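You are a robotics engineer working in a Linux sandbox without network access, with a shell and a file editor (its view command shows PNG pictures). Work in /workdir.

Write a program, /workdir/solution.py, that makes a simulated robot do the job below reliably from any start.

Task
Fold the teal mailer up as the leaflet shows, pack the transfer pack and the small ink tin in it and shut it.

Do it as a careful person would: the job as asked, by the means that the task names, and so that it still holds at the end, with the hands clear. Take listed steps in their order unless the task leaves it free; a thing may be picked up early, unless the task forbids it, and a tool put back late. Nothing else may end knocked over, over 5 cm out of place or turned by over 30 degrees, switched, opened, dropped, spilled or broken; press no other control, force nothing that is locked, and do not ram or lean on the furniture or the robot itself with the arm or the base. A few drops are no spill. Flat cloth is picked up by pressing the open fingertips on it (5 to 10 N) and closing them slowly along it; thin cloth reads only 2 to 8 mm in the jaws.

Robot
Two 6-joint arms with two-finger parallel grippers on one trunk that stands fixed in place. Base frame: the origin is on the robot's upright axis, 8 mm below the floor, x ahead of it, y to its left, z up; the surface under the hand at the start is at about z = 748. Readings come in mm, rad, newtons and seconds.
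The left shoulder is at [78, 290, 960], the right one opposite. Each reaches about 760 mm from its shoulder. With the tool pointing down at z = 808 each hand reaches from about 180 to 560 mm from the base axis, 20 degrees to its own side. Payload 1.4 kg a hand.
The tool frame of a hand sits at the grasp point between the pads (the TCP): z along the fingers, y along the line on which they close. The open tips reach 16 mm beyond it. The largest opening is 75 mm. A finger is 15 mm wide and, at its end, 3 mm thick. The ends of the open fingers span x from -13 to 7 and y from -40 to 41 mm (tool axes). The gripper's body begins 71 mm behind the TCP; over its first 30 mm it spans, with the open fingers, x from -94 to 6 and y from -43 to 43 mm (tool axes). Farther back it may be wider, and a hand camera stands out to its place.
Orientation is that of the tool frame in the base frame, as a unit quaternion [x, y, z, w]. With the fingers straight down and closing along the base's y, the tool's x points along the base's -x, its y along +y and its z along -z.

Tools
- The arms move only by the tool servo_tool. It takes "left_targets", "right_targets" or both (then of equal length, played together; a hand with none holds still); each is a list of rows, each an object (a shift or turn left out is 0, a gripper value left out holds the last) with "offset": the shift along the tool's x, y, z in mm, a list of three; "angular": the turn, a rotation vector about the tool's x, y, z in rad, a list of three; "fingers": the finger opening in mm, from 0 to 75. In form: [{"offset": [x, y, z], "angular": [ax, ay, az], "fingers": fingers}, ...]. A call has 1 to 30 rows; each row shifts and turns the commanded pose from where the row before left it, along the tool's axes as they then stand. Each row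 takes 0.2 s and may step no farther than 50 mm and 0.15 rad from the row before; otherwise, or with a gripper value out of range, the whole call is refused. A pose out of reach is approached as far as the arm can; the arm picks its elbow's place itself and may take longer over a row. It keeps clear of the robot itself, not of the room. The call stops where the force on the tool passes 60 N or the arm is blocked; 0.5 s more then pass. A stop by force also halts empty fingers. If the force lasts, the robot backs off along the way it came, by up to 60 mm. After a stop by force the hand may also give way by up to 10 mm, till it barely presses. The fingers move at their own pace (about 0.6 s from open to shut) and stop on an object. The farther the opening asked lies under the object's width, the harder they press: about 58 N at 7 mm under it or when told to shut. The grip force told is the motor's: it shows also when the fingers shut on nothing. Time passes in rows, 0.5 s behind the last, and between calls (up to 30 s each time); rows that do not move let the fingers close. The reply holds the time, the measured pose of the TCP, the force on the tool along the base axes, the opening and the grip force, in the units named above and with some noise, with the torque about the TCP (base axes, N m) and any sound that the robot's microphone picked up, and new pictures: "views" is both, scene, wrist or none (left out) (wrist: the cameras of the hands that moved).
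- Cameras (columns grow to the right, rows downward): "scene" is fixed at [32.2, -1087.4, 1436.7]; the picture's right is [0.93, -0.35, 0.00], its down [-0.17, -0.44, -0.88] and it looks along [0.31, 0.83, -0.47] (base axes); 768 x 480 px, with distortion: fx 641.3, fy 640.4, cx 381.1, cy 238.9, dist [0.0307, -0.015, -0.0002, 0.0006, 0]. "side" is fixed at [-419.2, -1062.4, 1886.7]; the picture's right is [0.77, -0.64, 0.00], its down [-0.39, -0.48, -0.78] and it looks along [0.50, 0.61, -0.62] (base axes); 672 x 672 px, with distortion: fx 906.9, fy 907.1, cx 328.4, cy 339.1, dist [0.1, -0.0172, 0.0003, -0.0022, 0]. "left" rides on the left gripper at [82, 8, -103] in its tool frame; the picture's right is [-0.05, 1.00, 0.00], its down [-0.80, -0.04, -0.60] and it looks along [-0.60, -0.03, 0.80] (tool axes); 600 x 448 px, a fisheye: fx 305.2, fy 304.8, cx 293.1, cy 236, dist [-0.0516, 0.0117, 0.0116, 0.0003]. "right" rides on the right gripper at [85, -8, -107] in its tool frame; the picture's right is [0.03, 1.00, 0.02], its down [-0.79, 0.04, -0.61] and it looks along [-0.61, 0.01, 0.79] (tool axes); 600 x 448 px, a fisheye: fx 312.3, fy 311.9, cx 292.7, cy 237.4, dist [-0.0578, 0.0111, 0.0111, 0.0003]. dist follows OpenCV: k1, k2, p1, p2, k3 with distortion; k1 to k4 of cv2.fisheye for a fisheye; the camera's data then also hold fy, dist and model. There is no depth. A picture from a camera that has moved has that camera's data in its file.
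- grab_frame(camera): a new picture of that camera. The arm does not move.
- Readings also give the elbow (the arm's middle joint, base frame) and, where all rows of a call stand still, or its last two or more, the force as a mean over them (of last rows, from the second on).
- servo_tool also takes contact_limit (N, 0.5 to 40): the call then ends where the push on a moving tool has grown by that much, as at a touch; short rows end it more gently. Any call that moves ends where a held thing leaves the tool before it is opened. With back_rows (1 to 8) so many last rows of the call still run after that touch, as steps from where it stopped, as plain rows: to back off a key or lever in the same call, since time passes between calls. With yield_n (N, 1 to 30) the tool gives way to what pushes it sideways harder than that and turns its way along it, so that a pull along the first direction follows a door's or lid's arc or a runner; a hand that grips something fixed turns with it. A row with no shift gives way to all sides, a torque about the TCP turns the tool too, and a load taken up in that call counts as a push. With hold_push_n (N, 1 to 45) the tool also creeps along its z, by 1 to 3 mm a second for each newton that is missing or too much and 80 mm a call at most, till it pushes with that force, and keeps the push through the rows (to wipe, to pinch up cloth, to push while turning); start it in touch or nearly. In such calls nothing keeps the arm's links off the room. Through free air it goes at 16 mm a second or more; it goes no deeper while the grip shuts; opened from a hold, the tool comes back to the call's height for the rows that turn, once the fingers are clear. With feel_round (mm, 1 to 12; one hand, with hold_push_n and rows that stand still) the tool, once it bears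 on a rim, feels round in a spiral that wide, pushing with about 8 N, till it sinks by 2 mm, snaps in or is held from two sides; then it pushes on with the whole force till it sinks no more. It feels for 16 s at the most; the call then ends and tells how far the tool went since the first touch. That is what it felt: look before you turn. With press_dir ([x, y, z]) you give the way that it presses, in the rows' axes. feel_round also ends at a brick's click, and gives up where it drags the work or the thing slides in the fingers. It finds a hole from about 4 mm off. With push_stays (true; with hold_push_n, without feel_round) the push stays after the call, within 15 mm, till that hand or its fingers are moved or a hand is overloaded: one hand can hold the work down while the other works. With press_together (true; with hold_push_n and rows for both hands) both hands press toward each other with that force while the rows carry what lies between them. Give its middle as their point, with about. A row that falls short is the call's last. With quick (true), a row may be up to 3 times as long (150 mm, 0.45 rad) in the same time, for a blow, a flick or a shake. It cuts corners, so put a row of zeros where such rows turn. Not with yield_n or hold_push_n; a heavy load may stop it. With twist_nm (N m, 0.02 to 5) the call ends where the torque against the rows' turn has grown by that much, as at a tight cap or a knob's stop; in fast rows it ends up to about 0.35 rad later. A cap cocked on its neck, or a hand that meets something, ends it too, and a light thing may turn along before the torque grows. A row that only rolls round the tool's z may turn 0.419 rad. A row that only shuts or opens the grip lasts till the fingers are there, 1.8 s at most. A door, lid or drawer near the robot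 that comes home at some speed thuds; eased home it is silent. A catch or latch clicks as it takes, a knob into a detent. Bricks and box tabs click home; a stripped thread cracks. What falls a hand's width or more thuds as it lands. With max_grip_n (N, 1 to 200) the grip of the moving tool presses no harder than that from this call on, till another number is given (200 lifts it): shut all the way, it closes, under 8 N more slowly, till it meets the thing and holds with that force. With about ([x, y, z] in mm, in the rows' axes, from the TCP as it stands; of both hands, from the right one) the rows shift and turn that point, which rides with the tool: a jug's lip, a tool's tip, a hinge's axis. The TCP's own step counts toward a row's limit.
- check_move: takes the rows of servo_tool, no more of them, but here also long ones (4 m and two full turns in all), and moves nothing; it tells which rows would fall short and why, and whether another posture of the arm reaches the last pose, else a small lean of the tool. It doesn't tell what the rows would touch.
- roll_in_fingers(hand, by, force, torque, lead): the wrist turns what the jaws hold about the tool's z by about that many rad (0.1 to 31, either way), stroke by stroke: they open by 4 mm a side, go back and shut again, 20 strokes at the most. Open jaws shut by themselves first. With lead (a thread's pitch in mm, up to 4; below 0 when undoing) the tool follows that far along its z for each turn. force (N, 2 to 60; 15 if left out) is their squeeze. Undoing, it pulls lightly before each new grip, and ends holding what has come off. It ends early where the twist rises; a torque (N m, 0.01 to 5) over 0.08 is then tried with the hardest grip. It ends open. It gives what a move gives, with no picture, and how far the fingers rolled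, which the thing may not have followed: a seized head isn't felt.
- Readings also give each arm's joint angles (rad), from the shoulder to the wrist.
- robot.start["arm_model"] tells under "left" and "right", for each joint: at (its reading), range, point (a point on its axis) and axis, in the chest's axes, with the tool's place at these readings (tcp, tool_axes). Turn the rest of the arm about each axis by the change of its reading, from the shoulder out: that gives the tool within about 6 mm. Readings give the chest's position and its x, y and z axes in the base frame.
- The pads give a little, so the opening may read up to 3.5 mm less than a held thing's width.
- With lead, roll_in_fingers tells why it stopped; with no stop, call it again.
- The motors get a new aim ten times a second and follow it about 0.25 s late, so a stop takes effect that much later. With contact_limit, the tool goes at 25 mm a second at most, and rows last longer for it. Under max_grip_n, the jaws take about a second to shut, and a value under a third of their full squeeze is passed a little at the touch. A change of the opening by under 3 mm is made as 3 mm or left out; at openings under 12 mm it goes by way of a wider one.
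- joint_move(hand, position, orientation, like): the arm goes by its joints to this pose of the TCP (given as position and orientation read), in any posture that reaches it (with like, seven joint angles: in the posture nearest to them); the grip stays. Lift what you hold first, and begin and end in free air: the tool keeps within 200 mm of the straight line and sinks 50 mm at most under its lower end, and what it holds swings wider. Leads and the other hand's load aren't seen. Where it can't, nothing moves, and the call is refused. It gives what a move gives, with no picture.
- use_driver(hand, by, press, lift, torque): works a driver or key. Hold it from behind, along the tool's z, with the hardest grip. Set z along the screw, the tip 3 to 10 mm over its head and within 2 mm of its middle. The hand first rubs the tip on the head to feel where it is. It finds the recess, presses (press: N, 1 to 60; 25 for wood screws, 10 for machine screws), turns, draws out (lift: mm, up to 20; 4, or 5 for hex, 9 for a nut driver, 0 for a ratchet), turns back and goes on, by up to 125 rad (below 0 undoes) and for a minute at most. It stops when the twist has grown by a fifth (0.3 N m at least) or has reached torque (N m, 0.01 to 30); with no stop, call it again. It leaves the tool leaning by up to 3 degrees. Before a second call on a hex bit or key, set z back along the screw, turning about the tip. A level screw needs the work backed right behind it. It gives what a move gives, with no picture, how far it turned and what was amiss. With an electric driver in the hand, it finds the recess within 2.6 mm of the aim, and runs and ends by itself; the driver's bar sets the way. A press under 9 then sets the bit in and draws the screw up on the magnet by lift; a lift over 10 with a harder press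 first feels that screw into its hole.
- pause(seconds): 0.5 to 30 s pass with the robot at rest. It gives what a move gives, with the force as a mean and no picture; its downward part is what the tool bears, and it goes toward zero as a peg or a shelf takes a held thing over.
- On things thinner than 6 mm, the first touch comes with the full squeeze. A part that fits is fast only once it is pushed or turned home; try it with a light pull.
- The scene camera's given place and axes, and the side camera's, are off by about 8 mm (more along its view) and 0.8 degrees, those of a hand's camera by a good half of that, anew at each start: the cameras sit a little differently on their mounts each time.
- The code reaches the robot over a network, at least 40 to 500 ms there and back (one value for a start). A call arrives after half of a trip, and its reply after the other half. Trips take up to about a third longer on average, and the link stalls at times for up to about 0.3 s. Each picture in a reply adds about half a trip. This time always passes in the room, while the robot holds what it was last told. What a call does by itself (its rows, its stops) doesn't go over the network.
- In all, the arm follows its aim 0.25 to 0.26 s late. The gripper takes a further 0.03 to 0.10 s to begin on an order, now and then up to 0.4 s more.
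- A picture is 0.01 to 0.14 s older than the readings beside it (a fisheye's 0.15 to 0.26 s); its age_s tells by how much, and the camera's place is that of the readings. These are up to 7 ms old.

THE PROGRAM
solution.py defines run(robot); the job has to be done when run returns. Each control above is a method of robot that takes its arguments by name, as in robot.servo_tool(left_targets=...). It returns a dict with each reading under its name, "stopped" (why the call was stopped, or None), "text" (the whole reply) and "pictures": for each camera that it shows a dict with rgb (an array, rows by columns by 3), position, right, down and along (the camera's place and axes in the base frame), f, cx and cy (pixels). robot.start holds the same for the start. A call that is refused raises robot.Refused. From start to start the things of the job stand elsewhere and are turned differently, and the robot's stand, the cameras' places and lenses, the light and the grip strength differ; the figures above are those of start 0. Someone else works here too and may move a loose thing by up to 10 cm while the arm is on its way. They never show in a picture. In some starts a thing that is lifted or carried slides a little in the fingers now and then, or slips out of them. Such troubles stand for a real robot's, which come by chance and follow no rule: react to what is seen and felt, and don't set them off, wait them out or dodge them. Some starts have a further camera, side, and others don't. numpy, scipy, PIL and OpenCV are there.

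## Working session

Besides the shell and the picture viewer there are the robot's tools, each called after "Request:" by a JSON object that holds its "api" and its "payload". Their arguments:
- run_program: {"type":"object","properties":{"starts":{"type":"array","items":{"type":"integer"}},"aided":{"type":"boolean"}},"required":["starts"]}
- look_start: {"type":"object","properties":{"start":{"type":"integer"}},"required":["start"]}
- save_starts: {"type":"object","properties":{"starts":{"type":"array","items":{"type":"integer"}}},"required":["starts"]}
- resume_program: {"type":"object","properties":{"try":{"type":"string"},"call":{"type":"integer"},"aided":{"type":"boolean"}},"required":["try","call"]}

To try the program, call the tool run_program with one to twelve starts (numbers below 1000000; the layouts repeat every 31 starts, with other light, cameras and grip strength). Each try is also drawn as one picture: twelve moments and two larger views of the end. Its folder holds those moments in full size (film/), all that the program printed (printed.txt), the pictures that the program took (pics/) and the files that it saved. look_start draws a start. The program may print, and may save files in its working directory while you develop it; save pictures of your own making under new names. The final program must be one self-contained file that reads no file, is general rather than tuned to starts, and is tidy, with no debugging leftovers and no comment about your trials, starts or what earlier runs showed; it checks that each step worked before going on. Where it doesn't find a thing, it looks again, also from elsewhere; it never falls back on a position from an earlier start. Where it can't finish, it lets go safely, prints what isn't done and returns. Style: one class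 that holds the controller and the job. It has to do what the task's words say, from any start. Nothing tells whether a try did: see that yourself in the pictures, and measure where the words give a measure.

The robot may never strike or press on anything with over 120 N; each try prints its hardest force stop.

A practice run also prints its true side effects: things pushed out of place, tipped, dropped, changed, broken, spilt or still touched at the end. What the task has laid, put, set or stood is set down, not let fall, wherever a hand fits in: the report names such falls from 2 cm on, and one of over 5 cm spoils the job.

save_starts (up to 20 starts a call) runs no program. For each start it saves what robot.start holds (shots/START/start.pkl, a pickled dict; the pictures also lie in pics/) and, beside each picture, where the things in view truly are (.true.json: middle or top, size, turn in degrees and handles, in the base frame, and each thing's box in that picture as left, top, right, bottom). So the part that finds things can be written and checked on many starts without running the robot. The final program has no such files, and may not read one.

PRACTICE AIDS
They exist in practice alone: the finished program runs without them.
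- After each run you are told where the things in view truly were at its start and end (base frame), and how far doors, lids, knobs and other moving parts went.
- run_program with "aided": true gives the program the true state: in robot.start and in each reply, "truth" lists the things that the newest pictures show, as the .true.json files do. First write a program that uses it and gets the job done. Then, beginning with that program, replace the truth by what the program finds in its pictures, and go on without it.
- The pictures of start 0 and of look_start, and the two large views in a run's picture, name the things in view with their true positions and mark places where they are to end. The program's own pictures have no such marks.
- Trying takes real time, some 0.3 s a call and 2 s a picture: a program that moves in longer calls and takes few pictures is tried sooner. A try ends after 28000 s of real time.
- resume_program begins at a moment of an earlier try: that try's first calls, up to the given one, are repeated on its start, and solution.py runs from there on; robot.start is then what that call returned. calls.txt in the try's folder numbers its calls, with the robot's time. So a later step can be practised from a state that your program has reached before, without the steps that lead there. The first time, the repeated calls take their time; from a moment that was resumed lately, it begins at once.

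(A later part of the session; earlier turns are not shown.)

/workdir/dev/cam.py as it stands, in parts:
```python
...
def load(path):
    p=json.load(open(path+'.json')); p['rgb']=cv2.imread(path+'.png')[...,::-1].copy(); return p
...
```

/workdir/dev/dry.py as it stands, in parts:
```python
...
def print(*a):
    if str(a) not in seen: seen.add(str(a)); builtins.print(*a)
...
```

```bash
cd /workdir && cat src/p3_motion.py src/p4_seeing.py src/p5_placing.py
```

```text
# ------------------------------------------------------------------ the job

Stance = namedtuple("Stance", "pose opening push")    # the fingertips' pose, the gap between them, their force
SIDE = {"left": -1, "right": 1}
OTHER = {"left": "right", "right": "left"}
MOST_STRAIN = 0.155                                   # rad that a joint's aim may lie beyond its place
TABLE_Z, TABLE_Z_SPREAD = 742.0, 8.0
FRONT = flat_pose(0, 0, 0, -90)                       # the base frame, turned like the mailer at work


def pushing(stance, factor):
    return stance._replace(push=factor * stance.push)


def raised(stance, height):
    return Stance(shift(z=height) @ stance.pose, stance.opening, np.zeros(3))


def unpack(hand, stance):
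    """A stance as numbers to go straight between: place, lean, the camera's heading, opening, push."""
    across = np.cross(-UP, stance.pose[:3, 2])
    lean = unit(across) * np.arctan2(np.linalg.norm(across), -stance.pose[2, 2])
    home = -140 * SIDE[hand]
    side = home + wrap(yaw_of(rot(-lean) @ stance.pose[:3, :3]) - home)
    return np.r_[stance.pose[:3, 3], lean, side, stance.opening, stance.push]


class MailerJob:
    """Drives both arms and does the job. A step that goes wrong raises RuntimeError."""

    def __init__(self, robot):
        self.robot = robot
        self.reply = robot.start
        self.chain = {hand: arm_chain(robot.start, hand) for hand in HANDS}
        self.errors = {hand: ERROR_MEAN.copy() for hand in HANDS}
        self.mount = {hand: inv(self.read_pose(hand)) @ camera_pose(robot.start["pictures"][hand]) for hand in HANDS}
        self.command, self.aimed, self.lag, self.goal = {}, {}, {}, {}
        for hand in HANDS:
            self.take_over(hand)
        self.sightings, self.placements, self.fixed = [], [], {}
        self.floor, self.clicks = None, 0
        self.angles = dict.fromkeys(PANELS, 0.0)

    # ---------------------------------------------------------- moving

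    def read_pose(self, hand):
        turn = Rotation.from_quat(self.reply[f"{hand}_orientation"]).as_matrix()
        return pose(turn, self.reply[f"{hand}_position"]) @ TIP

    def joints(self, hand):
        return inverse(self.chain[hand], self.read_pose(hand), np.array(self.reply[f"{hand}_joint angles"])[JOINTS])[0]

    def tip(self, hand):
        return true_tip(self.chain[hand], self.errors[hand], self.joints(hand))

    def width(self, hand):
        return self.reply[f"{hand}_gripper_width"]

    def take_over(self, hand):
        """Goes on from where the arm has got to."""
        self.command[hand], self.aimed[hand], self.lag[hand] = self.read_pose(hand), self.joints(hand), np.zeros(6)
        self.goal[hand] = Stance(self.tip(hand), self.width(hand), np.zeros(3))

    def stance(self, hand, point, tool, opening=0, finger=0, push=(0, 0, 0), frame=None):
        """A stance given for the right hand in the mailer's frame; the left hand gets its mirror image.

        With finger (1 or -1, along the tool's y) the point is that finger's tip, else the middle.
        """
        mirror = (self.floor if frame is None else frame) @ np.diag([SIDE[hand], 1, 1, 1])
        local = pose(tool, point) @ shift(y=-finger * opening / 2)
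        return Stance(mirror @ local @ np.diag([1, SIDE[hand], 1, 1]), opening, mirror[:3, :3] @ push)

    def solve(self, hand, target, q):
        """The motor angles near q that truly put the fingertips at a pose; None if it is out of reach."""
        chain, errors = self.chain[hand], self.errors[hand]
        links, miss = inverse(chain, inv(twist(errors[10:16])) @ target, q + joint_error(chain, errors, q))
        q = links - joint_error(chain, errors, links - joint_error(chain, errors, links))
        within = (q > chain["range"][:, 0] + 0.03).all() and (q < chain["range"][:, 1] - 0.03).all()
        return q if miss < 1 and within else None

    def plan(self, hand, stances):
        """The servo rows for a run of stances, allowing for the joints' friction and softness."""
        chain, q, lag, command = self.chain[hand], self.aimed[hand], self.lag[hand], self.command[hand]
        (_, opening, push), rows = self.goal[hand], []
        for stance, following in zip(stances, stances[1:] + stances[-1:]):
            before, q = q, self.solve(hand, stance.pose, q)
            if q is None:
                raise RuntimeError(f"the {hand} hand can't reach {stance.pose[:3, 3].round()}")
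            tip, points, axes = forward(chain, q)
            give = np.cross(axes, tip[:3, 3] - points) / STIFFNESS[:, None]
            lag = np.clip(lag + 2 * (q - before) + 0.5 * give @ (stance.push - push), -FRICTION_LAG, FRICTION_LAG)
            strain = give @ stance.push
            strain *= MOST_STRAIN / max(np.abs(strain).max(), MOST_STRAIN)
            last, command, push = command, forward(chain, q + lag + strain)[0], stance.push
            step = TIP @ inv(last) @ command @ inv(TIP)
            rows.append({"offset": step[:3, 3].tolist(), "angular": rotvec(step).tolist()})
            change = abs(stance.opening - opening)
            if change >= 4 or (change > 0.5 and following.opening == stance.opening):
                opening = rows[-1]["fingers"] = float(np.clip(stance.opening, 0, 75))
        return rows, (q, lag, command, stances[-1])

    def move(self, paths, step=35, sliding=0, **options):
        """Takes one or both hands through their stances, together and on straight lines.

        sliding: how often to go on when the robot stops because card has slid between the fingers.
        """
        dense = {hand: [self.goal[hand]] for hand in paths}
        for k in range(max(map(len, paths.values()))):
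            legs = {hand: (dense[hand][-1], path[min(k, len(path) - 1)]) for hand, path in paths.items()}
            ends = {hand: [unpack(hand, stance) for stance in leg] for hand, leg in legs.items()}
            count = 1 + int(max(max(np.linalg.norm(d[:3]) / step, (np.linalg.norm(d[3:6]) + abs(d[6]) * DEG) / 0.125,
                                    abs(d[7]) / min(step, 20), np.linalg.norm(d[8:]) / 3)
                                for d in (b - a for a, b in ends.values())))
            for hand, (a, b) in ends.items():
                dense[hand] += [Stance(pose(rot(x[3:6]) @ aim(x[6]), x[:3]), x[7], x[8:])
                                for x in np.linspace(a, b, count + 1)[1:-1]] + [legs[hand][1]]
        plans = {hand: self.plan(hand, stances[1:]) for hand, stances in dense.items()}
        for hand, (rows, state) in plans.items():
            self.aimed[hand], self.lag[hand], self.command[hand], self.goal[hand] = state
        for k in range(0, len(rows), 30):
            targets = {f"{hand}_targets": plan[0][k:k + 30] for hand, plan in plans.items()}
            self.reply = self.robot.servo_tool(**targets, **options)
            self.clicks += str(self.reply.get("heard")).count("click")
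            trouble = self.reply["stopped"] or [f"{key}: {why}" for key, why in self.reply.items() if "out of reach" in key]
            if trouble:
                rest = {hand: [self.goal[hand]] for hand in HANDS}
                for hand in HANDS if self.reply["stopped"] else paths:
                    self.take_over(hand)
                slid = re.search(r"row (\d+).*left the tool", str(trouble))
                if not (slid and sliding):
                    raise RuntimeError(f"a move was cut short ({trouble})")
                rest.update({hand: stances[k + int(slid[1]):] for hand, stances in dense.items()})
                return self.move(rest, step, sliding - 1)

    def go(self, hand, *stances, **options):
        self.move({hand: stances}, **options)

    def jump(self, hand, stance):
        """Goes to a stance in free air by the joints, which also makes the commanded pose known exactly."""
        q = self.solve(hand, stance.pose, self.aimed[hand])
        command = forward(self.chain[hand], q)[0]
        self.reply = self.robot.joint_move(hand=hand, position=(command @ inv(TIP))[:3, 3].tolist(),
                                           orientation=Rotation.from_matrix(command[:3, :3]).as_quat().tolist())
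        self.aimed[hand], self.lag[hand], self.command[hand] = q, np.zeros(6), command
        self.goal[hand] = stance._replace(opening=self.goal[hand].opening)

    def lookout(self, hand, turn=25):
        """High over the table, looking ahead and by so many degrees toward the other hand."""
        point = np.array([300, 60, 1000]) + 260 * heading(90 + turn)
        return self.stance(hand, point, aim(turn - 90, 12, turn - 90), frame=FRONT)

    # ---------------------------------------------------------- seeing

    def camera(self, hand, q, errors):
        return true_tip(self.chain[hand], errors, q) @ self.mount[hand] @ twist(errors[16:])

    def view(self, name):
        """A new picture of a hand's camera or a fixed one, with the arms masked out."""
        picture = self.robot.grab_frame(camera=name)["pictures"][name]
        hulls, balls = [], []
        for hand in HANDS:
            q, errors = self.joints(hand), self.errors[hand]
            hulls += [apply(self.tip(hand), finger_hull(side, self.width(hand))) for side in (-1, 1)]
            arm = arm_balls(self.chain[hand], q + joint_error(self.chain[hand], errors, q))
            arm[:, :3] = apply(twist(errors[10:16]), arm[:, :3])
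            balls += list(arm[:-3] if hand == name else arm)
        if name in HANDS:
            return make_view(picture, self.camera(name, self.joints(name), self.errors[name]), hulls, balls)
        return make_view(picture, self.fixed.get(name, camera_pose(picture)), hulls, balls)

    def settle(self):
        self.reply = self.robot.pause(seconds=0.5)

    def sight(self, hand):
        """Measures a hand's camera against the flat blank, and learns the arm's errors from it."""
        view = self.view(hand)
        known = sum(s[0] == hand for s in self.sightings)
        seen = sight_blank(view, self.floor, known < 4) if known else None
        if seen is None:
            guess, score = search_blank(view, self.floor[2, 3] if self.placements else TABLE_Z)
            seen = sight_blank(view, guess, True) if score > 0.35 else None
        if seen is None:
            return False
        found = view["pose"] @ inv(seen[0])
        if not self.placements or (known and apart(found, self.floor) > (12 if known >= 4 else 40)):
            self.placements.append([*found[:2, 3], yaw_of(found)])
        self.sightings.append((hand, len(self.placements) - 1, self.joints(hand), *seen))
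        self.adjust()
        return True

    def adjust(self):
        """Fits both arms' errors, the table's height and the blank's places to all sightings."""
        count = len(self.placements)
        mean = np.r_[ERROR_MEAN, ERROR_MEAN, TABLE_Z, np.ravel(self.placements)]
        spread = np.r_[ERROR_SPREAD, ERROR_SPREAD, TABLE_Z_SPREAD, [300, 300, 90] * count]
        x = np.r_[self.errors["left"], self.errors["right"], mean[44:]]

        def miss(own, hand, q, camera, weight):
            e = inv(flat_pose(own[23], own[24], own[22], own[25]) @ camera) @ self.camera(hand, q, own[:22])
            return weight @ np.r_[rotvec(e), e[:3, 3]]

        for _ in range(2):
            r, j = np.zeros((len(self.sightings), 6)), np.zeros((len(self.sightings), 6, len(x)))
            for n, (hand, place, *seen) in enumerate(self.sightings):
                own = np.r_[22 * HANDS.index(hand) + np.arange(22), 44, 45 + 3 * place + np.arange(3)]
                r[n] = miss(x[own], hand, *seen)
                j[n][:, own] = np.array([miss(x[own] + d, hand, *seen) - r[n] for d in np.diag(spread[own] * 1e-4)]).T / 1e-4
            trust = np.ones(len(r))
            for _ in range(4):
                information = np.einsum("n,nia,nib->ab", trust, j, j) + np.eye(len(x))
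                step = -np.linalg.solve(information, np.einsum("n,nia,ni->a", trust, j, r) + (x - mean) / spread)
                trust = 1 / (1 + ((r + j @ step) ** 2).sum(1) / 30)
            x = x + step * spread
        self.errors = {"left": x[:22], "right": x[22:44]}
        for hand in HANDS:
            self.goal[hand] = self.goal[hand]._replace(pose=true_tip(self.chain[hand], self.errors[hand], self.aimed[hand]))
        self.placements = x[45:].reshape(-1, 3).tolist()
        self.floor = flat_pose(x[-3], x[-2], x[44], x[-1])

    def survey(self):
        for hand in HANDS:
            self.jump(hand, self.lookout(hand, 45))
        for turn in (45, 10, -30):
            self.move({hand: [self.lookout(hand, turn)] for hand in HANDS})
            self.settle()
            for hand in HANDS:
                self.sight(hand)

    def calibrate(self):
        """Shows each hand's camera the flat blank from postures like those of the work."""
        postures = [((150, -40, 120), (-90, 40, 0)), ((130, 90, 140), (-70, 55, -30)), ((70, 40, 200), (-60, 30, -70)),
                    ((60, 20, 150), (-10, 45, -90)), ((70, -10, 110), (25, 10, -60)), ((40, 0, 130), (-10, 25, 0)),
                    ((-10, -40, 130), (-130, 20, 0)), ((80, -70, 110), (-90, 0, 0))]
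        for hand in HANDS:
            for point, tool in postures:
                self.go(hand, self.stance(hand, point, aim(*tool)))
                self.settle()
                self.sight(hand)
            self.go(hand, self.lookout(hand, 0))

    # ---------------------------------------------------------- placing the mailer

    def pressing(self, hand, point, rise=0, press=0):
        """Shut fingertips on a point of the room, leaning toward their own shoulder."""
        x, y, _ = self.chain[hand]["point"][0] - point
        home = np.arctan2(y, x) / DEG
        return Stance(pose(aim(home, 22, home), point + rise * UP), 0, -press * UP)

    def drag(self, target, spots):
        """Slides the mailer over the table with both hands pressing on the given spots."""
        def at(hand, share, rise=0, press=0, pull=0):
            here, ahead = (apply(blend(self.floor, target, s), [*spots[hand], 3.5]) for s in (share, share + 0.01))
            stance = self.pressing(hand, here, rise, press)
            return stance._replace(push=stance.push + pull * unit(ahead - here))

        self.move({hand: [at(hand, 0, 40)] for hand in HANDS})
        self.move({hand: [at(hand, 0), at(hand, 0, 0, 4.5), *[at(hand, s, 0, 4.5, 2.5) for s in np.linspace(0, 1, 7)],
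                          at(hand, 1, 0, 4.5, 2.5), at(hand, 1, 0, 4.5), at(hand, 1), at(hand, 1, 40)]
                   for hand in HANDS}, step=14)
        self.floor = target
```

```bash
cd /workdir && cat src/p6_folding.py; cat dev/lab.py; cat dev/mk.sh L
```

```text
    # ---------------------------------------------------------- bending card

    def hold(self, hand, spot, tool, press=20, other=None):
        """Presses the mailer on the table at a spot, while the other hand may go to a stance."""
        down = self.stance(hand, (*spot, 3), tool, push=-UP)
        self.let_go()
        self.move({hand: [raised(down, 75), raised(down, 12)], **({OTHER[hand]: [other]} if other else {})})
        self.go(hand, pushing(down, 0), pushing(down, press), step=12)

    def let_go(self):
        for hand in HANDS:
            if self.goal[hand].push.any():
                self.go(hand, pushing(self.goal[hand], 0), raised(self.goal[hand], 75))

    def shortfall(self, hand):
        """The force that it takes to keep the fingertips as far from their goal as they are."""
        tip, points, axes = forward(self.chain[hand], self.aimed[hand])
        lever = np.cross(axes, tip[:3, 3] - points)
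        return np.linalg.solve(lever.T @ (lever / STIFFNESS[:, None]), (self.goal[hand].pose - self.tip(hand))[:3, 3])

    def braced(self, hand, stances, step=14):
        """Moves a hand while the other, if it is pressing the mailer down, pushes back against it."""
        held = self.goal[OTHER[hand]]
        counter = [held._replace(push=np.r_[-0.7 * s.push[:2], held.push[2]]) for s in stances]
        self.move({hand: stances, **({OTHER[hand]: counter} if held.push[2] < 0 else {})}, step, sliding=3)

    def bend(self, hand, stance_at, stages, force=2.5, most=20.0):
        """Pushes a panel along a path, stage by stage, learning from the hand's lag how hard to push.

        The path's stances carry the direction of the push.
        """
        for a, b in zip(stages, stages[1:]):
            self.braced(hand, [pushing(stance_at(angle), force) for angle in ((a + b) / 2, b)])
            force = np.clip(force + self.shortfall(hand) @ stance_at(b).push + 0.7, 1, most)

    def unbend(self, hand, stance_at, start, end):
        """Goes back along the path with the panel as it springs back."""
        force = np.linalg.norm(self.goal[hand].push)
        self.braced(hand, [pushing(stance_at(start + share * (end - start)), force * max(0, 0.8 - share))
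                           for share in np.linspace(0.2, 1, 5)], 20)

    def pry(self, hand, edge_at, top, lean=8, grab=6):
        """Lifts a flat panel by one fingertip against its edge, far enough for its crease to keep a set."""
        def at(angle, out=0, rise=0, inward=0, down=0):
            point = edge_at(angle) + (out, 0, rise - 1.2)
            return self.stance(hand, point, rot([0, 6 * DEG, 0]) @ aim(-90, lean, -90), 60, -1, (-inward * grab / 6, 0, -down))

        self.go(hand, at(0, 4, 30))
        self.go(hand, at(0, 4, 3), at(0, 4, down=2), step=10)
        self.go(hand, *[at(0, inward=f, down=2) for f in (2, 4, 6)], at(0, inward=6, down=1),
                *[at(s * top, inward=f, down=d) for s, f, d in ((0.16, 6, 0), (0.33, 6, -1), (0.6, 5, 0), (1, 4, 2))],
                at(top, inward=3, down=2), at(0.6 * top), at(0.45 * top, 12), step=14)

    def turn_over(self, hand, on_flap, top, lean, grab=6, lifted=75, low=17):
        """Lifts a flap at the blank's side and pushes it inward. on_flap(back from its edge, z, angle) is a point on it."""
        def at(angle, out=0):
            over, past = np.interp(angle, (70, 95), (0, 1)), max(angle - 90, 0) * DEG
            point = (1 - over) * (on_flap(0, -2, angle) + (out, 0, -14)) + over * on_flap(14, -4, angle)
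            tool = rot([0, np.interp(angle, (90, 150), (10, 22)) * DEG, 0]) @ aim(-90, lean, -90)
            return self.stance(hand, point, tool, np.interp(angle, (70, 130), (70, 25)), -1, (-np.cos(past), 0, -np.sin(past)))

        self.pry(hand, lambda angle: on_flap(0, 0, angle), lifted, lean, grab)
        self.go(hand, pushing(at(low + 3, 12), 0), pushing(at(low), 0))
        self.bend(hand, at, [a for a in (low, 50, 85, 120, 150, 177) if a < top] + [top], force=1.5)
        self.unbend(hand, at, top, top / 3)
        self.go(hand, raised(at(top / 3), 50))

    def crease(self, hand, flap):
        """Folds a wing or a back ear of the flat blank right over, so that it springs back to upright."""
        panel = f"right {flap}"
        edge, y, lean, spot, tool = {"wing": (146.5, 192, 30, (55, 160), aim(-60, 34, -35)),
                                     "back ear": (157, 88, 14, (40, 66), aim(-80, 24, -25))}[flap]
        self.hold(OTHER[hand], spot, tool, other=self.stance(hand, (edge, y, 75), aim(-90, lean, -90), 60, -1))
        self.turn_over(hand, lambda back, z, angle: placed(panel, (edge - back, y, z), {panel: angle}), 178, lean)
        self.angles[f"{hand} {flap}"] = 90.0

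    def lift_front(self, hand):
        """Raises the front wall a little by its ear."""
        ear = "right front ear"

        def at(angle, opening=0, out=0, bent=48):
            tool = rot([-angle * DEG, 0, 0]) @ rot([0, 42 * DEG, 0]) @ aim(-90, 12, -90)
            return self.stance(hand, placed(ear, (135 + out, -97, 0), {"front": angle, ear: bent}), tool, opening)

        self.hold(OTHER[hand], (20, -10), aim(-90, 25, 0), other=at(0, 40, 70))
        self.pry(hand, lambda angle: placed(ear, (157, -90, 0), {ear: angle}), 75)
        self.go(hand, at(0, 40, 35, 40), at(0, 40, 0, 40), at(0, 8), at(0), at(0), at(0))
        if self.width(hand) < 1:
            raise RuntimeError("the front wall's ear wasn't caught")
        self.go(hand, *[at(angle) for angle in (18, 36, 53, 53, 53, 40, 25)], at(25, 20), at(25, 20, 50))
        self.angles.update({"front": 25.0, f"{hand} front ear": 32.0})

    def push_front(self, hand, start, top):
        """Pushes the front wall inward from one angle to another."""
        def at(angle, out=0):
            over, past = np.interp(angle, (70, 95), (0, 1)), max(angle - 90, 0) * DEG
            point = ((1 - over) * (placed("front", (22, -124.4, -2), {"front": angle}) - (0, out, 14))
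                     + over * placed("front", (22, -111, -4), {"front": angle}))
            tool = rot([np.interp(angle, (90, 150), (10, 22)) * DEG, 0, 0]) @ aim(0, 42, 0)
            return self.stance(hand, point, tool, np.interp(angle, (70, 130), (70, 25)), 1, (0, np.cos(past), -np.sin(past)))

        self.go(hand, raised(at(start, 12), 70), pushing(at(start, 12), 0))
        self.bend(hand, at, [start - 7] + [a for a in (45, 65, 85, 105, 125, 145, 162, 177) if start < a < top] + [top])
        self.unbend(hand, at, top, 0.4 * top)
        self.go(hand, raised(at(0.4 * top, 5), 70))
        self.angles["front"] = 0.5 * top

    def flatten_ear(self, hand):
        """Straightens the ear by which the front wall was lifted; bent, it would prop the wall up."""
        def at(wall, ear, off=0):
            point = placed("right front ear", (146, -85, 4 + off), {"front": wall, "right front ear": ear})
            return self.stance(hand, point, aim(-90, 5, 0))

        self.go(hand, raised(at(50, 30, 20), 50), at(50, 30, 20))
        self.go(hand, at(48, 15), at(45, 0), at(42, -12), at(50, 30, 20), step=10)
        self.go(hand, raised(at(50, 30, 20), 50))

    def turn_ear(self, hand, start, end):
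        """Turns a front ear on the standing wall, pinched from above. The wrist needs two goes for all the way."""
        ear = "right front ear"

        def at(angle, opening=0):
            point = placed(ear, (141, -95, 0), {"front": 88, ear: angle})
            return self.stance(hand, point, rot([2 * DEG, 0, 0]) @ aim(angle - 180 * (end > 90)), opening)

        rest = 0.56 * end - 6
        self.hold(OTHER[hand], (52, 25), aim(-80, 34, -5), other=raised(at(start, 40), 60))
        self.go(hand, at(start, 40), at(start, 8), at(start), at(start), at(start))
        self.go(hand, *[at(angle) for angle in np.linspace(start, end, 8)], at(end), at(end))
        self.go(hand, *[at(angle) for angle in np.linspace(end, rest, 5)], at(rest, 20), raised(at(rest, 20), 60))
        self.angles[f"{hand} front ear"] = rest

    def back_ear(self, hand, angle, lean, opening=0, out=0, press=0):
        """The stance that pinches an upright back ear, with the back wall at an angle."""
        tool = aim(-90, lean, -90)
        point = placed("right back ear", (134, 90, 0), {"back": angle, "right back ear": 90}) - out * tool[:, 2]
        return self.stance(hand, point, tool, opening, push=-press * UP)

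    def lay_lid_back(self, hand, start, end):
        """Bends the lid back on the held back wall, which takes the wings out of the hands' way."""
        def at(angle, force=0):
            tilt = (self.angles["back"] + angle) * DEG
            point = placed("lid", (15, 205, 3), {"back": self.angles["back"], "lid": angle})
            return self.stance(hand, point, aim(-85, 38, -70), push=(0, force * np.sin(tilt), -force * np.cos(tilt)))

        clear = self.stance(hand, (50, 30, 135), aim(-85, 38, -70))
        self.go(hand, clear, at(start + 10))
        self.go(hand, at(start - 25, 2.5), at(end, 3.5), at(end, 3.5), at(end / 2), step=14)
        self.angles["lid"] = end / 2
        self.go(hand, clear)

    def raise_back(self, hand):
        """Raises the back wall by its ears, hand over hand. The given hand is left holding it upright."""
        first, half = OTHER[hand], 44
        self.let_go()
        self.move({first: [self.back_ear(first, 0, 3, 50, 70)], hand: [self.back_ear(hand, half, 25, 0, 90)]})
        self.go(first, *[self.back_ear(first, 0, 3, opening) for opening in (50, 8, 0, 0, 0)])
        self.go(first, *[self.back_ear(first, a, 3 + a, press=2) for a in np.linspace(0, half, 4)])
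        self.angles["back"] = half
        self.lay_lid_back(hand, 0, -56)
        self.go(hand, self.back_ear(hand, half, 3, 50, 70), *[self.back_ear(hand, half, 3, opening) for opening in (50, 8, 0, 0, 0)])
        self.go(first, *[self.back_ear(first, half, 3 + half, opening) for opening in (0, 40)], self.back_ear(first, half, 35, 40, 100))
        self.go(hand, *[self.back_ear(hand, a, 3 + a - half, press=a / 8 - 2) for a in np.linspace(half, 91, 5)])
        self.angles["back"] = 90.0
        self.lay_lid_back(first, -25, -75)

    def lift_side(self, hand):
        def on_flap(back, z, angle):
            return placed("right inner", (234 - back, 8, z), {"right outer": angle / 2, "right top": angle / 4, "right inner": angle / 4})

        self.turn_over(hand, on_flap, 140, 25, grab=4.5, lifted=85, low=12)

    def roll_side(self, hand):
        """Rolls a side wall over the ears with the open fingers astride it, squeezes it and draws its tabs down."""
        def at(x, z, lean, opening, inward=0, down=0):
            tool = rot([0, lean * DEG, 0]) @ aim(-90, np.interp(z, (22, 45), (28, 38)) if x < 120 else 38, -90)
            return self.stance(hand, (x, (38 - z) / 1.5, z), tool, opening, -1, (-inward, 0, -down))

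        self.go(hand, raised(at(270, 22, 40, 50), 78), at(270, 22, 40, 50))
        self.braced(hand, [at(215, 28, 40, 50), at(170, 50, 40, 50, 1.5), at(130, 50, 40, 50, 3, 1), at(106, 46, 40, 50, 5, 3)])
        self.braced(hand, [at(106, 42, 20, 45, 4, 5), at(106, 34, 0, 36, 2, 5), at(106, 25, 0, 20, 1, 3)], 8)
        self.braced(hand, [at(100, 25, 0, 0, 0, 3)] * 4, 8)
        self.go(hand, at(100, 22, 0, 0, 0, 22), sliding=3)
        for grip in (10, 5, 2):
            if self.clicks < 2:
                self.go(hand, *[at(100, 22, 0, 0, 0, down) for down in (22, 22, 19, 22, 19, 22)], sliding=3, max_grip_n=grip)
        self.withdraw(hand)
        self.angles.update({f"{hand} {part}": 90.0 for part in ("outer", "top", "inner")})

    def press_side(self, hand):
        """Presses a rolled side wall home from above."""
        top = self.stance(hand, (100, -8, WALL + 3), aim(0), 44, push=-UP)
        self.go(hand, raised(top, 35), raised(top, 8))
        self.go(hand, pushing(top, 0), pushing(top, 20), pushing(top, 20), pushing(top, 0), raised(top, 35), step=12)

    def withdraw(self, hand, opening=30, by=90):
        """Opens the fingers and draws them back along their length."""
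        eased = pushing(self.goal[hand], 0)
        self.go(hand, eased, sliding=3)
        self.go(hand, eased._replace(opening=opening), Stance(eased.pose @ shift(-0.15 * by, 0, -by), opening, eased.push),
                sliding=3, max_grip_n=200)

    # ---------------------------------------------------------- shutting

    def on_wing(self, hand, lid, lean, opening=0, out=0, press=0):
        tool = aim(-90, lean, -90)
        point = placed("right wing", (126, 200, 0), {"back": 90, "lid": lid, "right wing": 90}) - out * tool[:, 2]
        return self.stance(hand, point, tool, opening, push=-press * UP)

    def on_tuck(self, hand, lid, tuck, opening=0, out=0):
        point = placed("tuck", (25, 262 + out, 0), {"back": 90, "lid": lid, "tuck": tuck})
        return self.stance(hand, point, rot([(lid + tuck) * DEG, 0, 0]) @ aim(0, 22, 0), opening)

    def astride(self, hand, lid, tuck, opening, down=0):
        """Open fingers over the tuck flap's crease, the near tip on the flap."""
        point = placed("tuck", (20, 279, -2), {"back": 90, "lid": lid, "tuck": tuck})
        tool = rot([(lid - np.interp(tuck, (40, 100), (5, 27))) * DEG, 0, 0]) @ aim(0, 36, 0)
        return self.stance(hand, point - 5 * tool[:, 2], tool, opening, 1, -down * UP)
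import os,pickle,time,glob,traceback
os.system('/workdir/dev/mk.sh')
from core import *
np.set_printoptions(suppress=True,linewidth=200,precision=1)
NAMES={'back':'back wall','front':'front wall','lid':'lid','tuck':'tuck flap'}; SH={'back':'B','front':'F','lid':'lid','tuck':'tuck'}
for sd in HANDS:
    for n,t,k in(('back ear','back ear','be'),('front ear','front ear','fe'),('outer','outer wall','o'),('top','wall top','t'),('inner','inner wall','i'),('wing','lid wing','w')):
        NAMES[f'{sd} {n}']=f'{sd} {t}'; SH[f'{sd} {n}']=sd[0].upper()+k
KEYS=set(pickle.load(open('/workdir/shots/8/start.pkl','rb')))|{'truth','stopped','text','pictures'}
class Spy:
    def __init__(s,robot,lab): s._r=robot; s.lab=lab; s.start=robot.start; s.Refused=robot.Refused
    def __getattr__(s,n):
        f=getattr(s._r,n)
        def g(**k):
            s.lab.calls+=1; r=f(**k)
            if 'truth' in r and r.get('pictures'): s.lab.truth.update({t['name']:t for t in r['truth']})
            for key in r:
                if key not in KEYS and not any(w in key for w in('joints allow','mean force','taken')): s.lab.log('   KEY',key,r[key])
            return r
        return g
class Lab(MailerJob):
    def __init__(s,robot,resume=None):
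        s.logf=open('log.txt','w'); s.shots=[]; s.calls=0; s.truth={}; s.t0=time.time()
        if resume:
            s.__dict__.update(pickle.load(open(glob.glob(f'/workdir/runs/{resume}.pkl')[0],'rb'))); s.robot=Spy(robot,s)
            s.goal={h:g._replace(push=g.push*np.ones(3)) for h,g in s.goal.items()}
        else: super().__init__(Spy(robot,s))
    def log(s,*a): print(*a,file=s.logf,flush=True)
    def save(s,name):
        pickle.dump({k:v for k,v in s.__dict__.items() if k not in('robot','logf','shots','t0','auto','show','nmove','zoom')},open(name+'.pkl','wb')); s.log('SAVED',name,'call',s.calls,'clock',s.reply['clock'],'real',round(time.time()-s.t0))
    clicks=0; last={}; auto=None; zoom=0; show=(); nmove=0
    def move(s,*a,**k):
        try: super().move(*a,**k)
        finally:
            if s.auto:
                f=[f for f in traceback.extract_stack() if f.name not in('move','go')][-1]; s.nmove+=1
                s.peek(f'{s.nmove} {f.name}',s.auto,show=s.show=='all' or s.nmove in s.show)
    def own(s,h): return apply(inv(s.floor),s.tip(h)[:3,3])*[SIDE[h],1,1]
    def true_floor(s):
        m=s.truth['teal mailer']; return flat_pose(*m['centre'],m['yaw'])
    def anchor(s): s.world=s.floor@inv(s.true_floor())
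    def cheat(s):
        z=s.floor[2,3]; s.floor=s.world@s.true_floor(); s.floor[2,3]=z
        s.angles.update({k:s.truth['teal mailer '+n]['now'] for k,n in NAMES.items() if 'teal mailer '+n in s.truth})
    def shot(s,im,tag):
        im=cv2.resize(im,(480,360),interpolation=cv2.INTER_AREA); cv2.putText(im,tag,(5,20),0,.6,(0,0,255),2); s.shots.append(im)
        S=s.shots+[s.shots[0]*0]*(-len(s.shots)%4); cv2.imwrite('m.png',np.vstack([np.hstack(S[i:i+4]) for i in range(0,len(S),4)]))
    def peek(s,tag,cams=('scene',),show=True):
        T={}
        for c in cams:
            r=s.robot.grab_frame(camera=c); T.update({t['name']:t for t in r.get('truth',[])}); p=r['pictures'][c]; im=p['rgb'][...,::-1]
            if c in('scene','side'):
                u=project(p,apply(s.floor,[0,30,80]),camera_pose(p)); w=520*p['f']/np.linalg.norm(s.floor[:3,3]-p['position'])
                im=cv2.warpAffine(im,np.array([[w/480,0,u[0]-w/2],[0,w/480,u[1]-w*3/8]]),(480,360),flags=cv2.INTER_CUBIC|cv2.WARP_INVERSE_MAP)
            elif s.zoom:
                u=project(p,apply(s.read_pose(c),[0,0,0]),camera_pose(p)); w=s.zoom
                im=cv2.warpAffine(im,np.array([[w/480,0,u[0]-w/2],[0,w/480,u[1]-w*3/8]]),(480,360),flags=cv2.INTER_CUBIC|cv2.WARP_INVERSE_MAP)
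            if show: s.shot(im,tag)
        a=' '.join(f"{SH[k]}={T['teal mailer '+n]['now']:.0f}" for k,n in NAMES.items() if 'teal mailer '+n in T and abs(T['teal mailer '+n]['now']-s.last.get(k,0))>1.6 and not s.last.update({k:T['teal mailer '+n]['now']}))
        m=T.get('teal mailer'); mm=''
        if m and hasattr(s,'world'):
            d=inv(s.floor)@s.world@s.true_floor(); mm=f"box{d[:3,3].round().astype(int)} yaw{yaw_of(d):.0f} tilt{m['tilt']}"
        s.log(tag,'|',a,'|',mm,*[f"{h[0]}{s.own(h).round().astype(int)} e{(s.floor[:3,:3].T@(s.tip(h)-s.goal[h].pose)[:3,3]*[SIDE[h],1,1]).round().astype(int)} f{(s.floor[:3,:3].T@s.reply[h+'_contact_force']*[SIDE[h],1,1]).round().astype(int)} w{s.width(h):.0f} g{s.reply[h+'_grasp_force']:.0f}" for h in HANDS if s.own(h)[2]<280])
def on(name,p,**a):
    A=dict.fromkeys(PANELS,0.); A.update({k.replace('_',' '):v for k,v in a.items()}); return apply(panel_poses(np.eye(4),A)[name],p)
#!/bin/bash
cd /workdir; cat src/p*.py > dev/core.py
#!/bin/bash
rm -f /workdir/v/m.png; for d in $(ls -d /workdir/runs/* | sort | tail -${1:-1}); do echo $d; sed -E 's/ tilt0//; s/ w0 g[0-9]+//g; s/ g-?0\b//g; s/ [A-Za-z]+=-?1\b//g; s/\[ +/[/g; s/ +/ /g; s/ yaw-?0 / /' $d/log.txt; tail -5 $d/printed.txt; cp $d/m.png /workdir/v/m.png 2>/dev/null; done
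```

```bash
cd /workdir && cat dev/dry.py; cat solution.py; cat dev/chk.py; cat dev/x_ear.py
```

```text
"""dry run of solution.py on a perfect robot without physics: reach, row limits, arm clearance, names"""
import sys,runpy,symtable,builtins,os
os.makedirs('/tmp/dry',exist_ok=True); os.chdir('/tmp/dry')
import lab
from lab import *
def names(t,G):
    for sy in t.get_symbols():
        if sy.is_global() and sy.is_referenced() and sy.get_name() not in G and not hasattr(builtins,sy.get_name()): print('UNDEFINED',sy.get_name(),'in',t.get_name())
    for c in t.get_children(): names(c,G)
names(symtable.symtable(open('/workdir/dev/core.py').read(),'c','exec'),vars(lab))
class Fake:
    Refused=ValueError
    start=pickle.load(open('/workdir/shots/8/start.pkl','rb'))
    def servo_tool(s,**k):
        for h in HANDS:
            for r in k.get(h+'_targets',[]):
                if np.linalg.norm(r['offset'])>50 or np.linalg.norm(r['angular'])>.15: print('ROW TOO LONG',h,r)
        return s.pause()
    def pause(s,**k):
        L=s.lab; r=dict(L.reply); r['stopped']=None
        for h in HANDS:
            T=forward(L.chain[h],L.aimed[h])[0]@inv(TIP); r[h+'_position']=T[:3,3]; r[h+'_orientation']=Rotation.from_matrix(T[:3,:3]).as_quat()
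            r[h+'_joint angles']=np.insert(L.aimed[h],2,0); r[h+'_gripper_width']=max(2,L.goal[h].opening)
        return r
    joint_move=pause
    def grab_frame(s,camera): return s.start
BN=['fore']*7+['wrist']+['rail']*6+['body']*3+['cam']*3
F=Fake(); init=Lab.__init__
def i2(s,*a,**k): init(s,*a,**k); F.lab=s; s.card=(6,); s.worst=999; s.dry=True; s.warn=''
Lab.__init__=i2; plan=Lab.plan
def p2(s,h,st):
    q=s.aimed[h]; o=OTHER[h]; B=arm_balls(s.chain[o],s.aimed[o])
    for x in st:
        q2=s.solve(h,x.pose,q)
        if q2 is None: print('UNREACH',h,apply(inv(s.floor),x.pose[:3,3]),np.round(inverse(s.chain[h],x.pose,q)[0],2).tolist()); break
        q=q2; t,pp,ax=forward(s.chain[h],q); A=arm_balls(s.chain[h],q+np.cross(ax,t[:3,3]-pp)@x.push/STIFFNESS)
        if ((A[:,0]-A[:,3]<155)&(A[:,2]-A[:,3]<842)).any(): s.warn='SHELF'
        if (arm_balls(s.chain[h],q)@[0,0,1,-1]<s.floor[2,3]+5).any(): s.warn='TABLE'
        A0=arm_balls(s.chain[h],inverse(s.chain[h],x.pose,q)[0])
        for n,t in panel_poses(s.floor,s.angles).items():
            p=apply(inv(t),A0[:,:3]); ol=PANELS[n][3].astype(np.float32)
            d=np.hypot([max(0,-cv2.pointPolygonTest(ol,(float(a),float(b)),True)) for a,b in p[:,:2]],p[:,2])-1.5-A0[:,3]
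            if d.min()<s.card[0]: s.card=(round(d.min()),h,BN[d.argmin()],n)
        D=np.linalg.norm(A[:,None,:3]-B[None,:,:3],axis=2)-A[:,None,3]-B[None,:,3]
        if D.min()<s.worst: s.worst=D.min(); s.pair=(h,*[BN[i] for i in np.unravel_index(D.argmin(),D.shape)])
    return plan(s,h,st)
Lab.plan=p2
seen=set()
def print(*a):
    if str(a) not in seen: seen.add(str(a)); builtins.print(*a)
def pk(s,tag,*a,**k):
    if s.worst<25: print(tag,'arms',round(s.worst),*s.pair)
    if s.warn: print(tag,s.warn)
    if len(s.card)>1: print(tag,'card',*s.card)
    s.card=(6,); s.worst=999; s.warn=''
def mv(s,*a,**k):
    MailerJob.move(s,*a,**k); f=[f for f in traceback.extract_stack() if f.name not in('mv','go')]; pk(s,'>'.join(x.name for x in f[2:])+f':{f[-1].lineno}')
Lab.move=mv; Lab.peek=pk; Lab.cheat=lambda s:None
try:
    if len(sys.argv)<2: runpy.run_path('/workdir/solution.py')['run'](F)
    print('dry ok')
except Exception as e:
    print(repr(e),[(f.name,f.lineno) for f in traceback.extract_tb(e.__traceback__)][1:])
import sys; sys.path.insert(0,'/workdir/dev')
from lab import *
def run(robot):
    s=Lab(robot,'058*/i'); S=s.stance; R,L='right','left'; s.cheat(); s.take_over(R)
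    def P(lid,lean,op,down=0):
        tool=rot([lean*DEG,0,0])@aim(0,25,0)
        return S(L,placed('lid',(20,222,-2),{'back':90,'lid':lid})-3*tool[:,2],tool,op,-1,-down*UP)
    s.auto=(L,); s.show='all'
    s.go(L,P(76,20,40,1),P(78,5,50,1),step=10,sliding=2)
    for f in(2,6,12): s.go(L,P(90,5,50,f),step=10,sliding=2)
    s.go(L,P(90,5,50),raised(P(90,5,50),50),step=12)
    s.auto=None; s.robot.pause(seconds=10); s.peek('end',(L,'scene'))
import sys,os; sys.path.insert(0,'/workdir/dev'); os.makedirs('/tmp/dry',exist_ok=True); os.chdir('/tmp/dry')
from lab import *
class R: Refused=ValueError; start=None
s=Lab(R,'023*/flat'); Z=s.floor[2,3]
for h in HANDS: s.errors[h]=ERROR_MEAN.copy()
def card_dist(poses,pts):
    out={}
    for n,t in poses.items():
        p=apply(inv(t),pts); o=PANELS[n][3].astype(np.float32)
        d=np.array([max(0,-cv2.pointPolygonTest(o,(float(a),float(b)),True)) for a,b in p[:,:2]]); out[n]=np.hypot(d,p[:,2])-1.5
    return out
def ang(**a):
    A=dict.fromkeys(PANELS,0.)
    for k,v in a.items():
        for n in PANELS:
            if n==k.replace('_',' ') or n.split(' ',1)[-1]==k.replace('_',' '): A[n]=v
    return A
def ok(point,tool,A=None,op=0,finger=0,cxs=(360,420),hand='right'):
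    """'.' fine; J joint, R reach, S shelf, T table, C card"""
    res=''
    for cx in cxs:
        s.floor=flat_pose(cx,0,Z,-90); st=s.stance(hand,point,tool,op,finger); ch=s.chain[hand]
        a=s.stance(hand,(100,0,100),aim(-70)).pose; q=inverse(ch,a,s.aimed[hand],60)[0]
        for u in(.25,.5,.75,1): q,miss=inverse(ch,blend(a,st.pose,u),q,60)
        m=np.minimum(q-ch['range'][:,0],ch['range'][:,1]-q); B=arm_balls(ch,q); r=''
        if miss>1 or q[2]>2.75: r+='R'
        elif m.min()<.1: r+=f'J{m.argmin()+1}'
        else:
            if ((B[:,0]-B[:,3]<155)&(B[:,2]-B[:,3]<842)).any(): r+='S'
            if (B[:,2]-B[:,3]<Z+2).any(): r+='T'
            if A:
                D={n:(d-B[:,3]).min() for n,d in card_dist(panel_poses(s.floor,A),B[:,:3]).items()}; n=min(D,key=D.get)
                if D[n]<4: r+=f'C({SH.get(n,n)}{D[n]:.0f})'
        res+=r or '.'
    return res
import sys; sys.path.insert(0,'/workdir/dev')
from lab import *
def run(robot):
    s=Lab(robot); S=s.stance; W,Hd='right','left'
    s.survey(); s.peek('s',show=False); s.anchor()
    for k in range(3):
        t=flat_pose(385,0,s.floor[2,3],-90)
        if apart(t,s.floor)<15: break
        s.drag(t,{'left':(-135,0),'right':(135,0)})
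        s.move({h:[s.lookout(h,30)] for h in HANDS}); s.settle(); s.placements.append([*t[:2,3],yaw_of(t)])
        s.log([s.sight(h) for h in HANDS],s.floor[:3,3],yaw_of(s.floor))
    s.calibrate(); s.peek('c',show=False); s.anchor(); s.save('flat')
    s.hold(Hd,(20,-10),aim(-90,25,0))
    for ear,y,top in(('right front ear',-90,178),('right back ear',90,135)):
        s.pry(W,lambda a:placed(ear,(157,y,0),{ear:a}),75); s.peek('pry',show=False)
        def at(a):
            k=np.interp(a,(70,95),(0,1)); b=max(a-90,0)*DEG
            p=(1-k)*(placed(ear,(157,y,-2),{ear:a})-14*UP)+k*placed(ear,(143,y,-4),{ear:a})
            return S(W,p,rot([0,np.interp(a,(90,150),(10,22))*DEG,0])@aim(-90,8,-90),np.interp(a,(70,130),(70,25)),-1,(-np.cos(b),0,-np.sin(b)))
        s.go(W,at(15)._replace(push=np.zeros(3)))
        s.bend(W,at,[15,50,85,120,(120+top)/2,top,top],force=1.5); s.peek(f'top {np.linalg.norm(s.goal[W].push):.1f}',(W,)); s.unbend(W,at,top,50); s.peek('rest',(W,))
        s.go(W,S(W,(170,y,90),aim(-90,8,-90),60),S(W,(170,90,90),aim(-90,8,-90),60))
```

```bash
cd /workdir && ls runs | tail -8 && ls runs/054_start8 runs/054_start8/* | head -40 && ls shots/8 shots/8/pics && cat shots/8/pics/*scene.true.json | head -c 3000; cat runs/056_start8/solution.py runs/058_start8/solution.py
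```

```text
052_start8
053_start8
054_start8
055_start8
056_start8
057_start8
058_start8
059_start8
runs/054_start8/calls.txt
runs/054_start8/film.png
runs/054_start8/log.txt
runs/054_start8/m.png
runs/054_start8/o.pkl
runs/054_start8/printed.txt
runs/054_start8/solution.py

runs/054_start8:
calls.txt
film
film.png
log.txt
m.png
o.pkl
pics
printed.txt
solution.py

runs/054_start8/film:
00_483s.png
01_483s.png
02_509s.png
03_509s.png
04_509s.png
05_509s.png
06_530s.png
07_530s.png
08_530s.png
09_530s.png
10_531s.png
11_531s.png

runs/054_start8/pics:
343_left.json
343_left.png
345_left.json
345_left.png
347_left.json
347_left.png
shots/8:
pics
start.pkl

shots/8/pics:
000_left.json
000_left.png
000_left.true.json
000_right.json
000_right.png
000_right.true.json
000_scene.json
000_scene.png
000_scene.true.json
000_side.json
000_side.png
000_side.true.json
{"time_s": 0.0, "things": [{"name": "teal mailer", "centre": [378.0, -43.0, 740.0], "size": [206.0, 123.0, 3.0], "yaw": -82.0, "tilt": 0, "foot_top_z": [739.0, 742.0], "box": [276, 258, 414, 312]}, {"name": "transfer pack", "centre": [332.0, 269.0, 748.0], "size": [102.0, 55.0, 18.0], "yaw": -17.0, "tilt": 0, "foot_top_z": [739.0, 757.0], "box": [236, 222, 295, 239]}, {"name": "teal mailer inside", "top": [382.0, -43.0, 742.0], "size": [162.0, 96.0], "yaw": -82.0}, {"name": "small ink tin", "centre": [333.0, -390.0, 749.0], "size": [56.0, 56.0, 19.0], "yaw": 147.0, "tilt": 0, "foot_top_z": [739.0, 758.0], "box": [372, 365, 431, 410]}, {"name": "teal mailer left wall top", "centre": [356.0, 125.0, 740.0], "moves": "turns", "axis": [0.99, 0.13, 0.0], "pivot": [357.0, 121.0, 740.0], "now": 0.0, "shut_open": [90.0, 0.0], "box": [263, 248, 330, 258]}, {"name": "teal mailer left outer wall", "centre": [361.0, 90.0, 740.0], "moves":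 "turns", "axis": [0.99, 0.13, 0.0], "pivot": [365.0, 59.0, 740.0], "now": 0.0, "shut_open": [90.0, 0.0], "box": [262, 248, 348, 269]}, {"name": "teal mailer left inner wall", "centre": [352.0, 159.0, 740.0], "handles": [[349.0, 182.0, 740.0]], "moves": "turns", "axis": [0.99, 0.13, 0.0], "pivot": [356.0, 128.0, 740.0], "now": 0.0, "shut_open": [90.0, 0.0], "box": [254, 240, 329, 258]}, {"name": "teal mailer left front ear", "centre": [271.0, 71.0, 740.0], "handles": [[272.0, 93.0, 740.0]], "moves": "turns", "axis": [0.99, 0.13, 0.0], "pivot": [272.0, 43.0, 740.0], "now": -0.0, "shut_open": [90.0, 0.0], "box": [234, 260, 274, 274]}, {"name": "teal mailer right front ear", "centre": [304.0, -182.0, 740.0], "handles": [[311.0, -203.0, 740.0]], "moves": "turns", "axis": [-0.99, -0.13, 0.0], "pivot": [299.0, -155.0, 740.0], "now": -0.0, "shut_open": [90.0, 0.0], "box": [285, 310, 345, 334]}, {"name": "teal mailer left back ear", "centre": [453.0, 95.0, 740.0], "handles": [[446.0, 116.0, 740.0]], "moves": "turns", "axis": [0.99, 0.13, 0.0], "pivot": [458.0, 68.0, 740.0], "now": 0.0, "shut_open": [90.0, 0.0], "box": [337, 247, 381, 258]}, {"name": "teal mailer front wall", "centre": [286.0, -56.0, 740.0], "moves": "turns", "axis": [-0.13, 0.99, 0.0], "pivot": [317.0, -51.0, 740.0], "now": 0.0, "shut_open": [90.0, 0.0], "box": [237, 269, 329, 321]}, {"name": "teal mailer right outer wall", "centre": [396.0, -177.0, 740.0], "moves": "turns", "axis": [-0.99, -0.13, 0.0], "pivot": [392.0, -146.0, 740.0], "now": 0.0, "shut_open": [90.0, 0.0], "box": [330, 296, 440, 330]}, {"name": "teal mailer right wall top", "centre": [401.0, -212.0, 740.0], "moves": "turns", "axis": [-0.99, -0.13, 0.0], "pivot": [400.0, -208.0, 740.0], "now": 0.0, "shut_open": [90.0, 0.0], "box": [354, 311, 439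, 331]}, {"name": "teal mailer right inner wall", "centre": [405.0, -246.0, 740.0], "handles": [[408.0, -269.0, 740.0]], "moves": "turns", "axis": [-0.99, -0.13, 0.0], "pivot": [401.0, -215.0, 740.0], "now": 0.0, "shut_open": [90.0, 0.0], "box": [356, 312, 466,import sys; sys.path.insert(0,'/workdir/dev')
from lab import *
def run(robot):
    s=Lab(robot,'054*/o'); S=s.stance; R,L='right','left'
    s.angles['back']=90; l0=s.angles['lid']
    W=lambda l,*a,**k:s.on_wing(R,l,15+l-l0,*a,**k); T=lambda *a:s.on_tuck(L,*a); A=lambda *a:s.astride(L,*a)
    s.go(R,W(l0,50,60),*[W(l0,o) for o in(50,8,0,0,0)])
    s.go(R,*[W(a,press=4) for a in np.linspace(l0,28,6)],W(16,press=2)); s.angles['lid']=14
    s.go(L,S(L,(150,20,250),aim(0,32,0),50),T(14,0,50,65)); s.go(L,*[T(14,0,o) for o in(50,8,0,0,0)])
    s.withdraw(R,20,50)
    H=S(R,(101,-25,WALL+4),rot([0,30*DEG,0])@aim(-90,15,-90),push=-UP)
    s.go(R,S(R,(135,-30,130),rot([0,30*DEG,0])@aim(-90,15,-90)),raised(H,10)); s.go(R,pushing(H,0),pushing(H,16),step=12); s.save('p')
    s.auto=('scene',L); s.show='all'
    for seg in([(12,20),(6,45),(0,70),(-15,100),(-15,100)],[(0,70),(18,54),(28,50),(15,50)]):
        s.angles.update(lid=seg[-1][0],tuck=seg[-1][1]); s.move({L:[T(l,t) for l,t in seg]})
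    s.go(L,T(15,50,30),T(15,50,30,60)); s.save('t')
    if hasattr(s,'dry'):
        l=12; s.angles['lid']=l; s.go(L,raised(s.goal[L],30),A(l,10,-40,48))
        s.go(L,A(l,10,-15,48,1),A(l,8,8,46,4),step=10); s.angles['tuck']=80
        s.go(L,A(l,0,34,33,7),A(l,0,34,33,3),step=10,sliding=2)
        for l in(40,55,73): s.angles.update(lid=l,tuck=125); s.go(L,A(l,0,34,33,4))
import sys; sys.path.insert(0,'/workdir/dev')
from lab import *
def run(robot):
    s=Lab(robot,'056*/t'); S=s.stance; R,L='right','left'; s.cheat()
    A=lambda *a:s.astride(L,*a)
    l=6; s.angles['lid']=l; s.go(L,raised(s.goal[L],30),raised(A(l,49,66),22))
    s.auto=(L,); s.show='all'
    s.go(L,A(l,49,66),A(11,75,66,2.5),step=10); s.angles['tuck']=80
    s.go(L,A(16,100,60,5),A(18,115,56,6),step=10,sliding=2)
    s.go(L,A(20,122,40,6),A(20,128,31,5),A(20,128,31,3),step=10,sliding=2); s.save('v')
    s.auto=(L,'scene')
    for l in(40,58,73): s.angles.update(lid=l,tuck=125); s.go(L,A(l,128,31,2),sliding=2)
    s.save('i')
```

View /workdir/start0/pics/000_side.png

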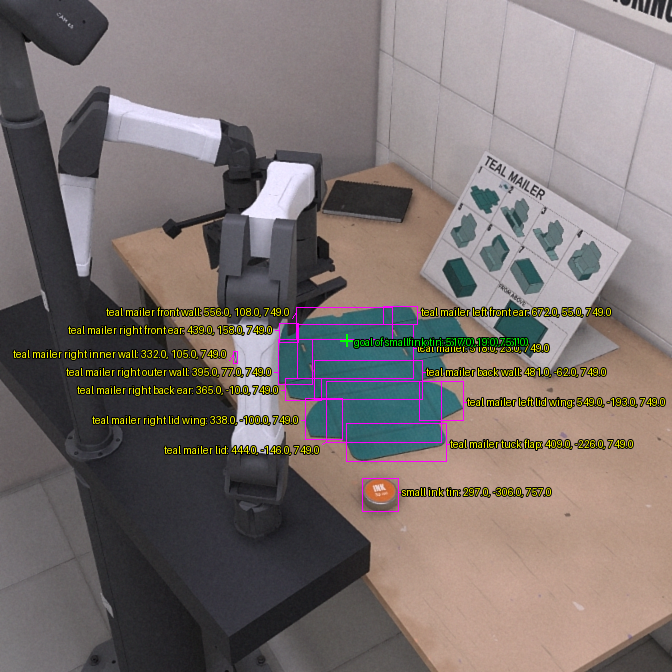

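```bash
cd /workdir && python3 -c "
import json,glob,collections
c=collections.Counter()
for n in range(31):
    names=set()
    for f in glob.glob(f'shots/{n}/pics/*.true.json'):
        for t in json.load(open(f))['things']: names.add(t['name'])
    c.update(x for x in names if 'teal mailer ' not in x)
print(c)
"; grep -h SAVED runs/0[345]*/log.txt | head -20; ls v; cat dev/m1.py | head -40
```

```text
Counter({'small ink tin': 31, 'transfer pack': 31, 'teal mailer': 31})
SAVED p call 89 clock 120.0 real 23
SAVED c call 93 clock 126.6 real 38
SAVED a call 112 clock 156.7 real 87
SAVED a call 112 clock 156.0 real 45
SAVED a call 125 clock 154.5 real 39
SAVED a call 125 clock 159.4 real 46
SAVED flat call 84 clock 128.1 real 101
SAVED flat call 84 clock 121.2 real 87
SAVED flat call 84 clock 149.6 real 106
SAVED flat call 84 clock 137.3 real 97
SAVED e call 107 clock 157.3 real 27
SAVED w call 116 clock 157.8 real 50
SAVED b call 140 clock 182.7 real 39
SAVED b call 140 clock 181.6 real 47
SAVED f call 152 clock 225.5 real 85
SAVED e call 216 clock 310.8 real 190
SAVED e call 222 clock 361.8 real 162
SAVED b call 236 clock 382.1 real 197
SAVED b call 240 clock 390.8 real 49
SAVED l call 260 clock 409.6 real 88
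a.png
b.png
leaf.png
m.png
scenes.png
tmpl.png
import pickle
from core import *
from fit0 import trueM; from tools_summary import things
ims=[]
for s in range(31):
    st=pickle.load(open(f'shots/{s}/start.pkl','rb')); M=trueM(things(s)); g=table_grid(M[2,3],4.)[:250,30:-45]
    acc=np.zeros(g.shape); W=np.zeros(g.shape[:2])+1e-9; hulls=[];balls={}
    for h in HANDS:
        ch=arm_chain(st,h); hulls+=[apply(ch['tip'],finger_hull(k,75)) for k in(-1,1)]; balls[h]=arm_balls(ch,ch['at'])
    for c,w in(('left',1),('right',1),('scene',.02),('side',.0004)):
        p=st['pictures'][c]; v=make_view(p,camera_pose(p),hulls,np.concatenate([b[:-3] if h==c else b for h,b in balls.items()]))
        o=sight_blank(v,M,True)
        if o: v['pose']=M@o[0]
        uv=project(v,g); k=w*(sample(v['clear'],uv)>.99); acc+=sample(v['rgb'],uv)*k[...,None]; W+=k
    im=(acc/W[...,None])[::-1,::-1,::-1].astype(np.uint8).copy(); px=lambda x,y:(int((g[0,-1,1]-y)/4),int((g[-1,0,0]-x)/4))
    for y in(-300,300): cv2.circle(im,px(60,y),123,(0,0,255),1)
    cv2.putText(im,str(s),(5,20),0,.7,(0,0,255),2); ims.append(im)
ims+=[ims[0]*0]*5
cv2.imwrite('v/a.png',np.vstack([np.hstack(ims[i:i+6]) for i in range(0,36,6)]))
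```

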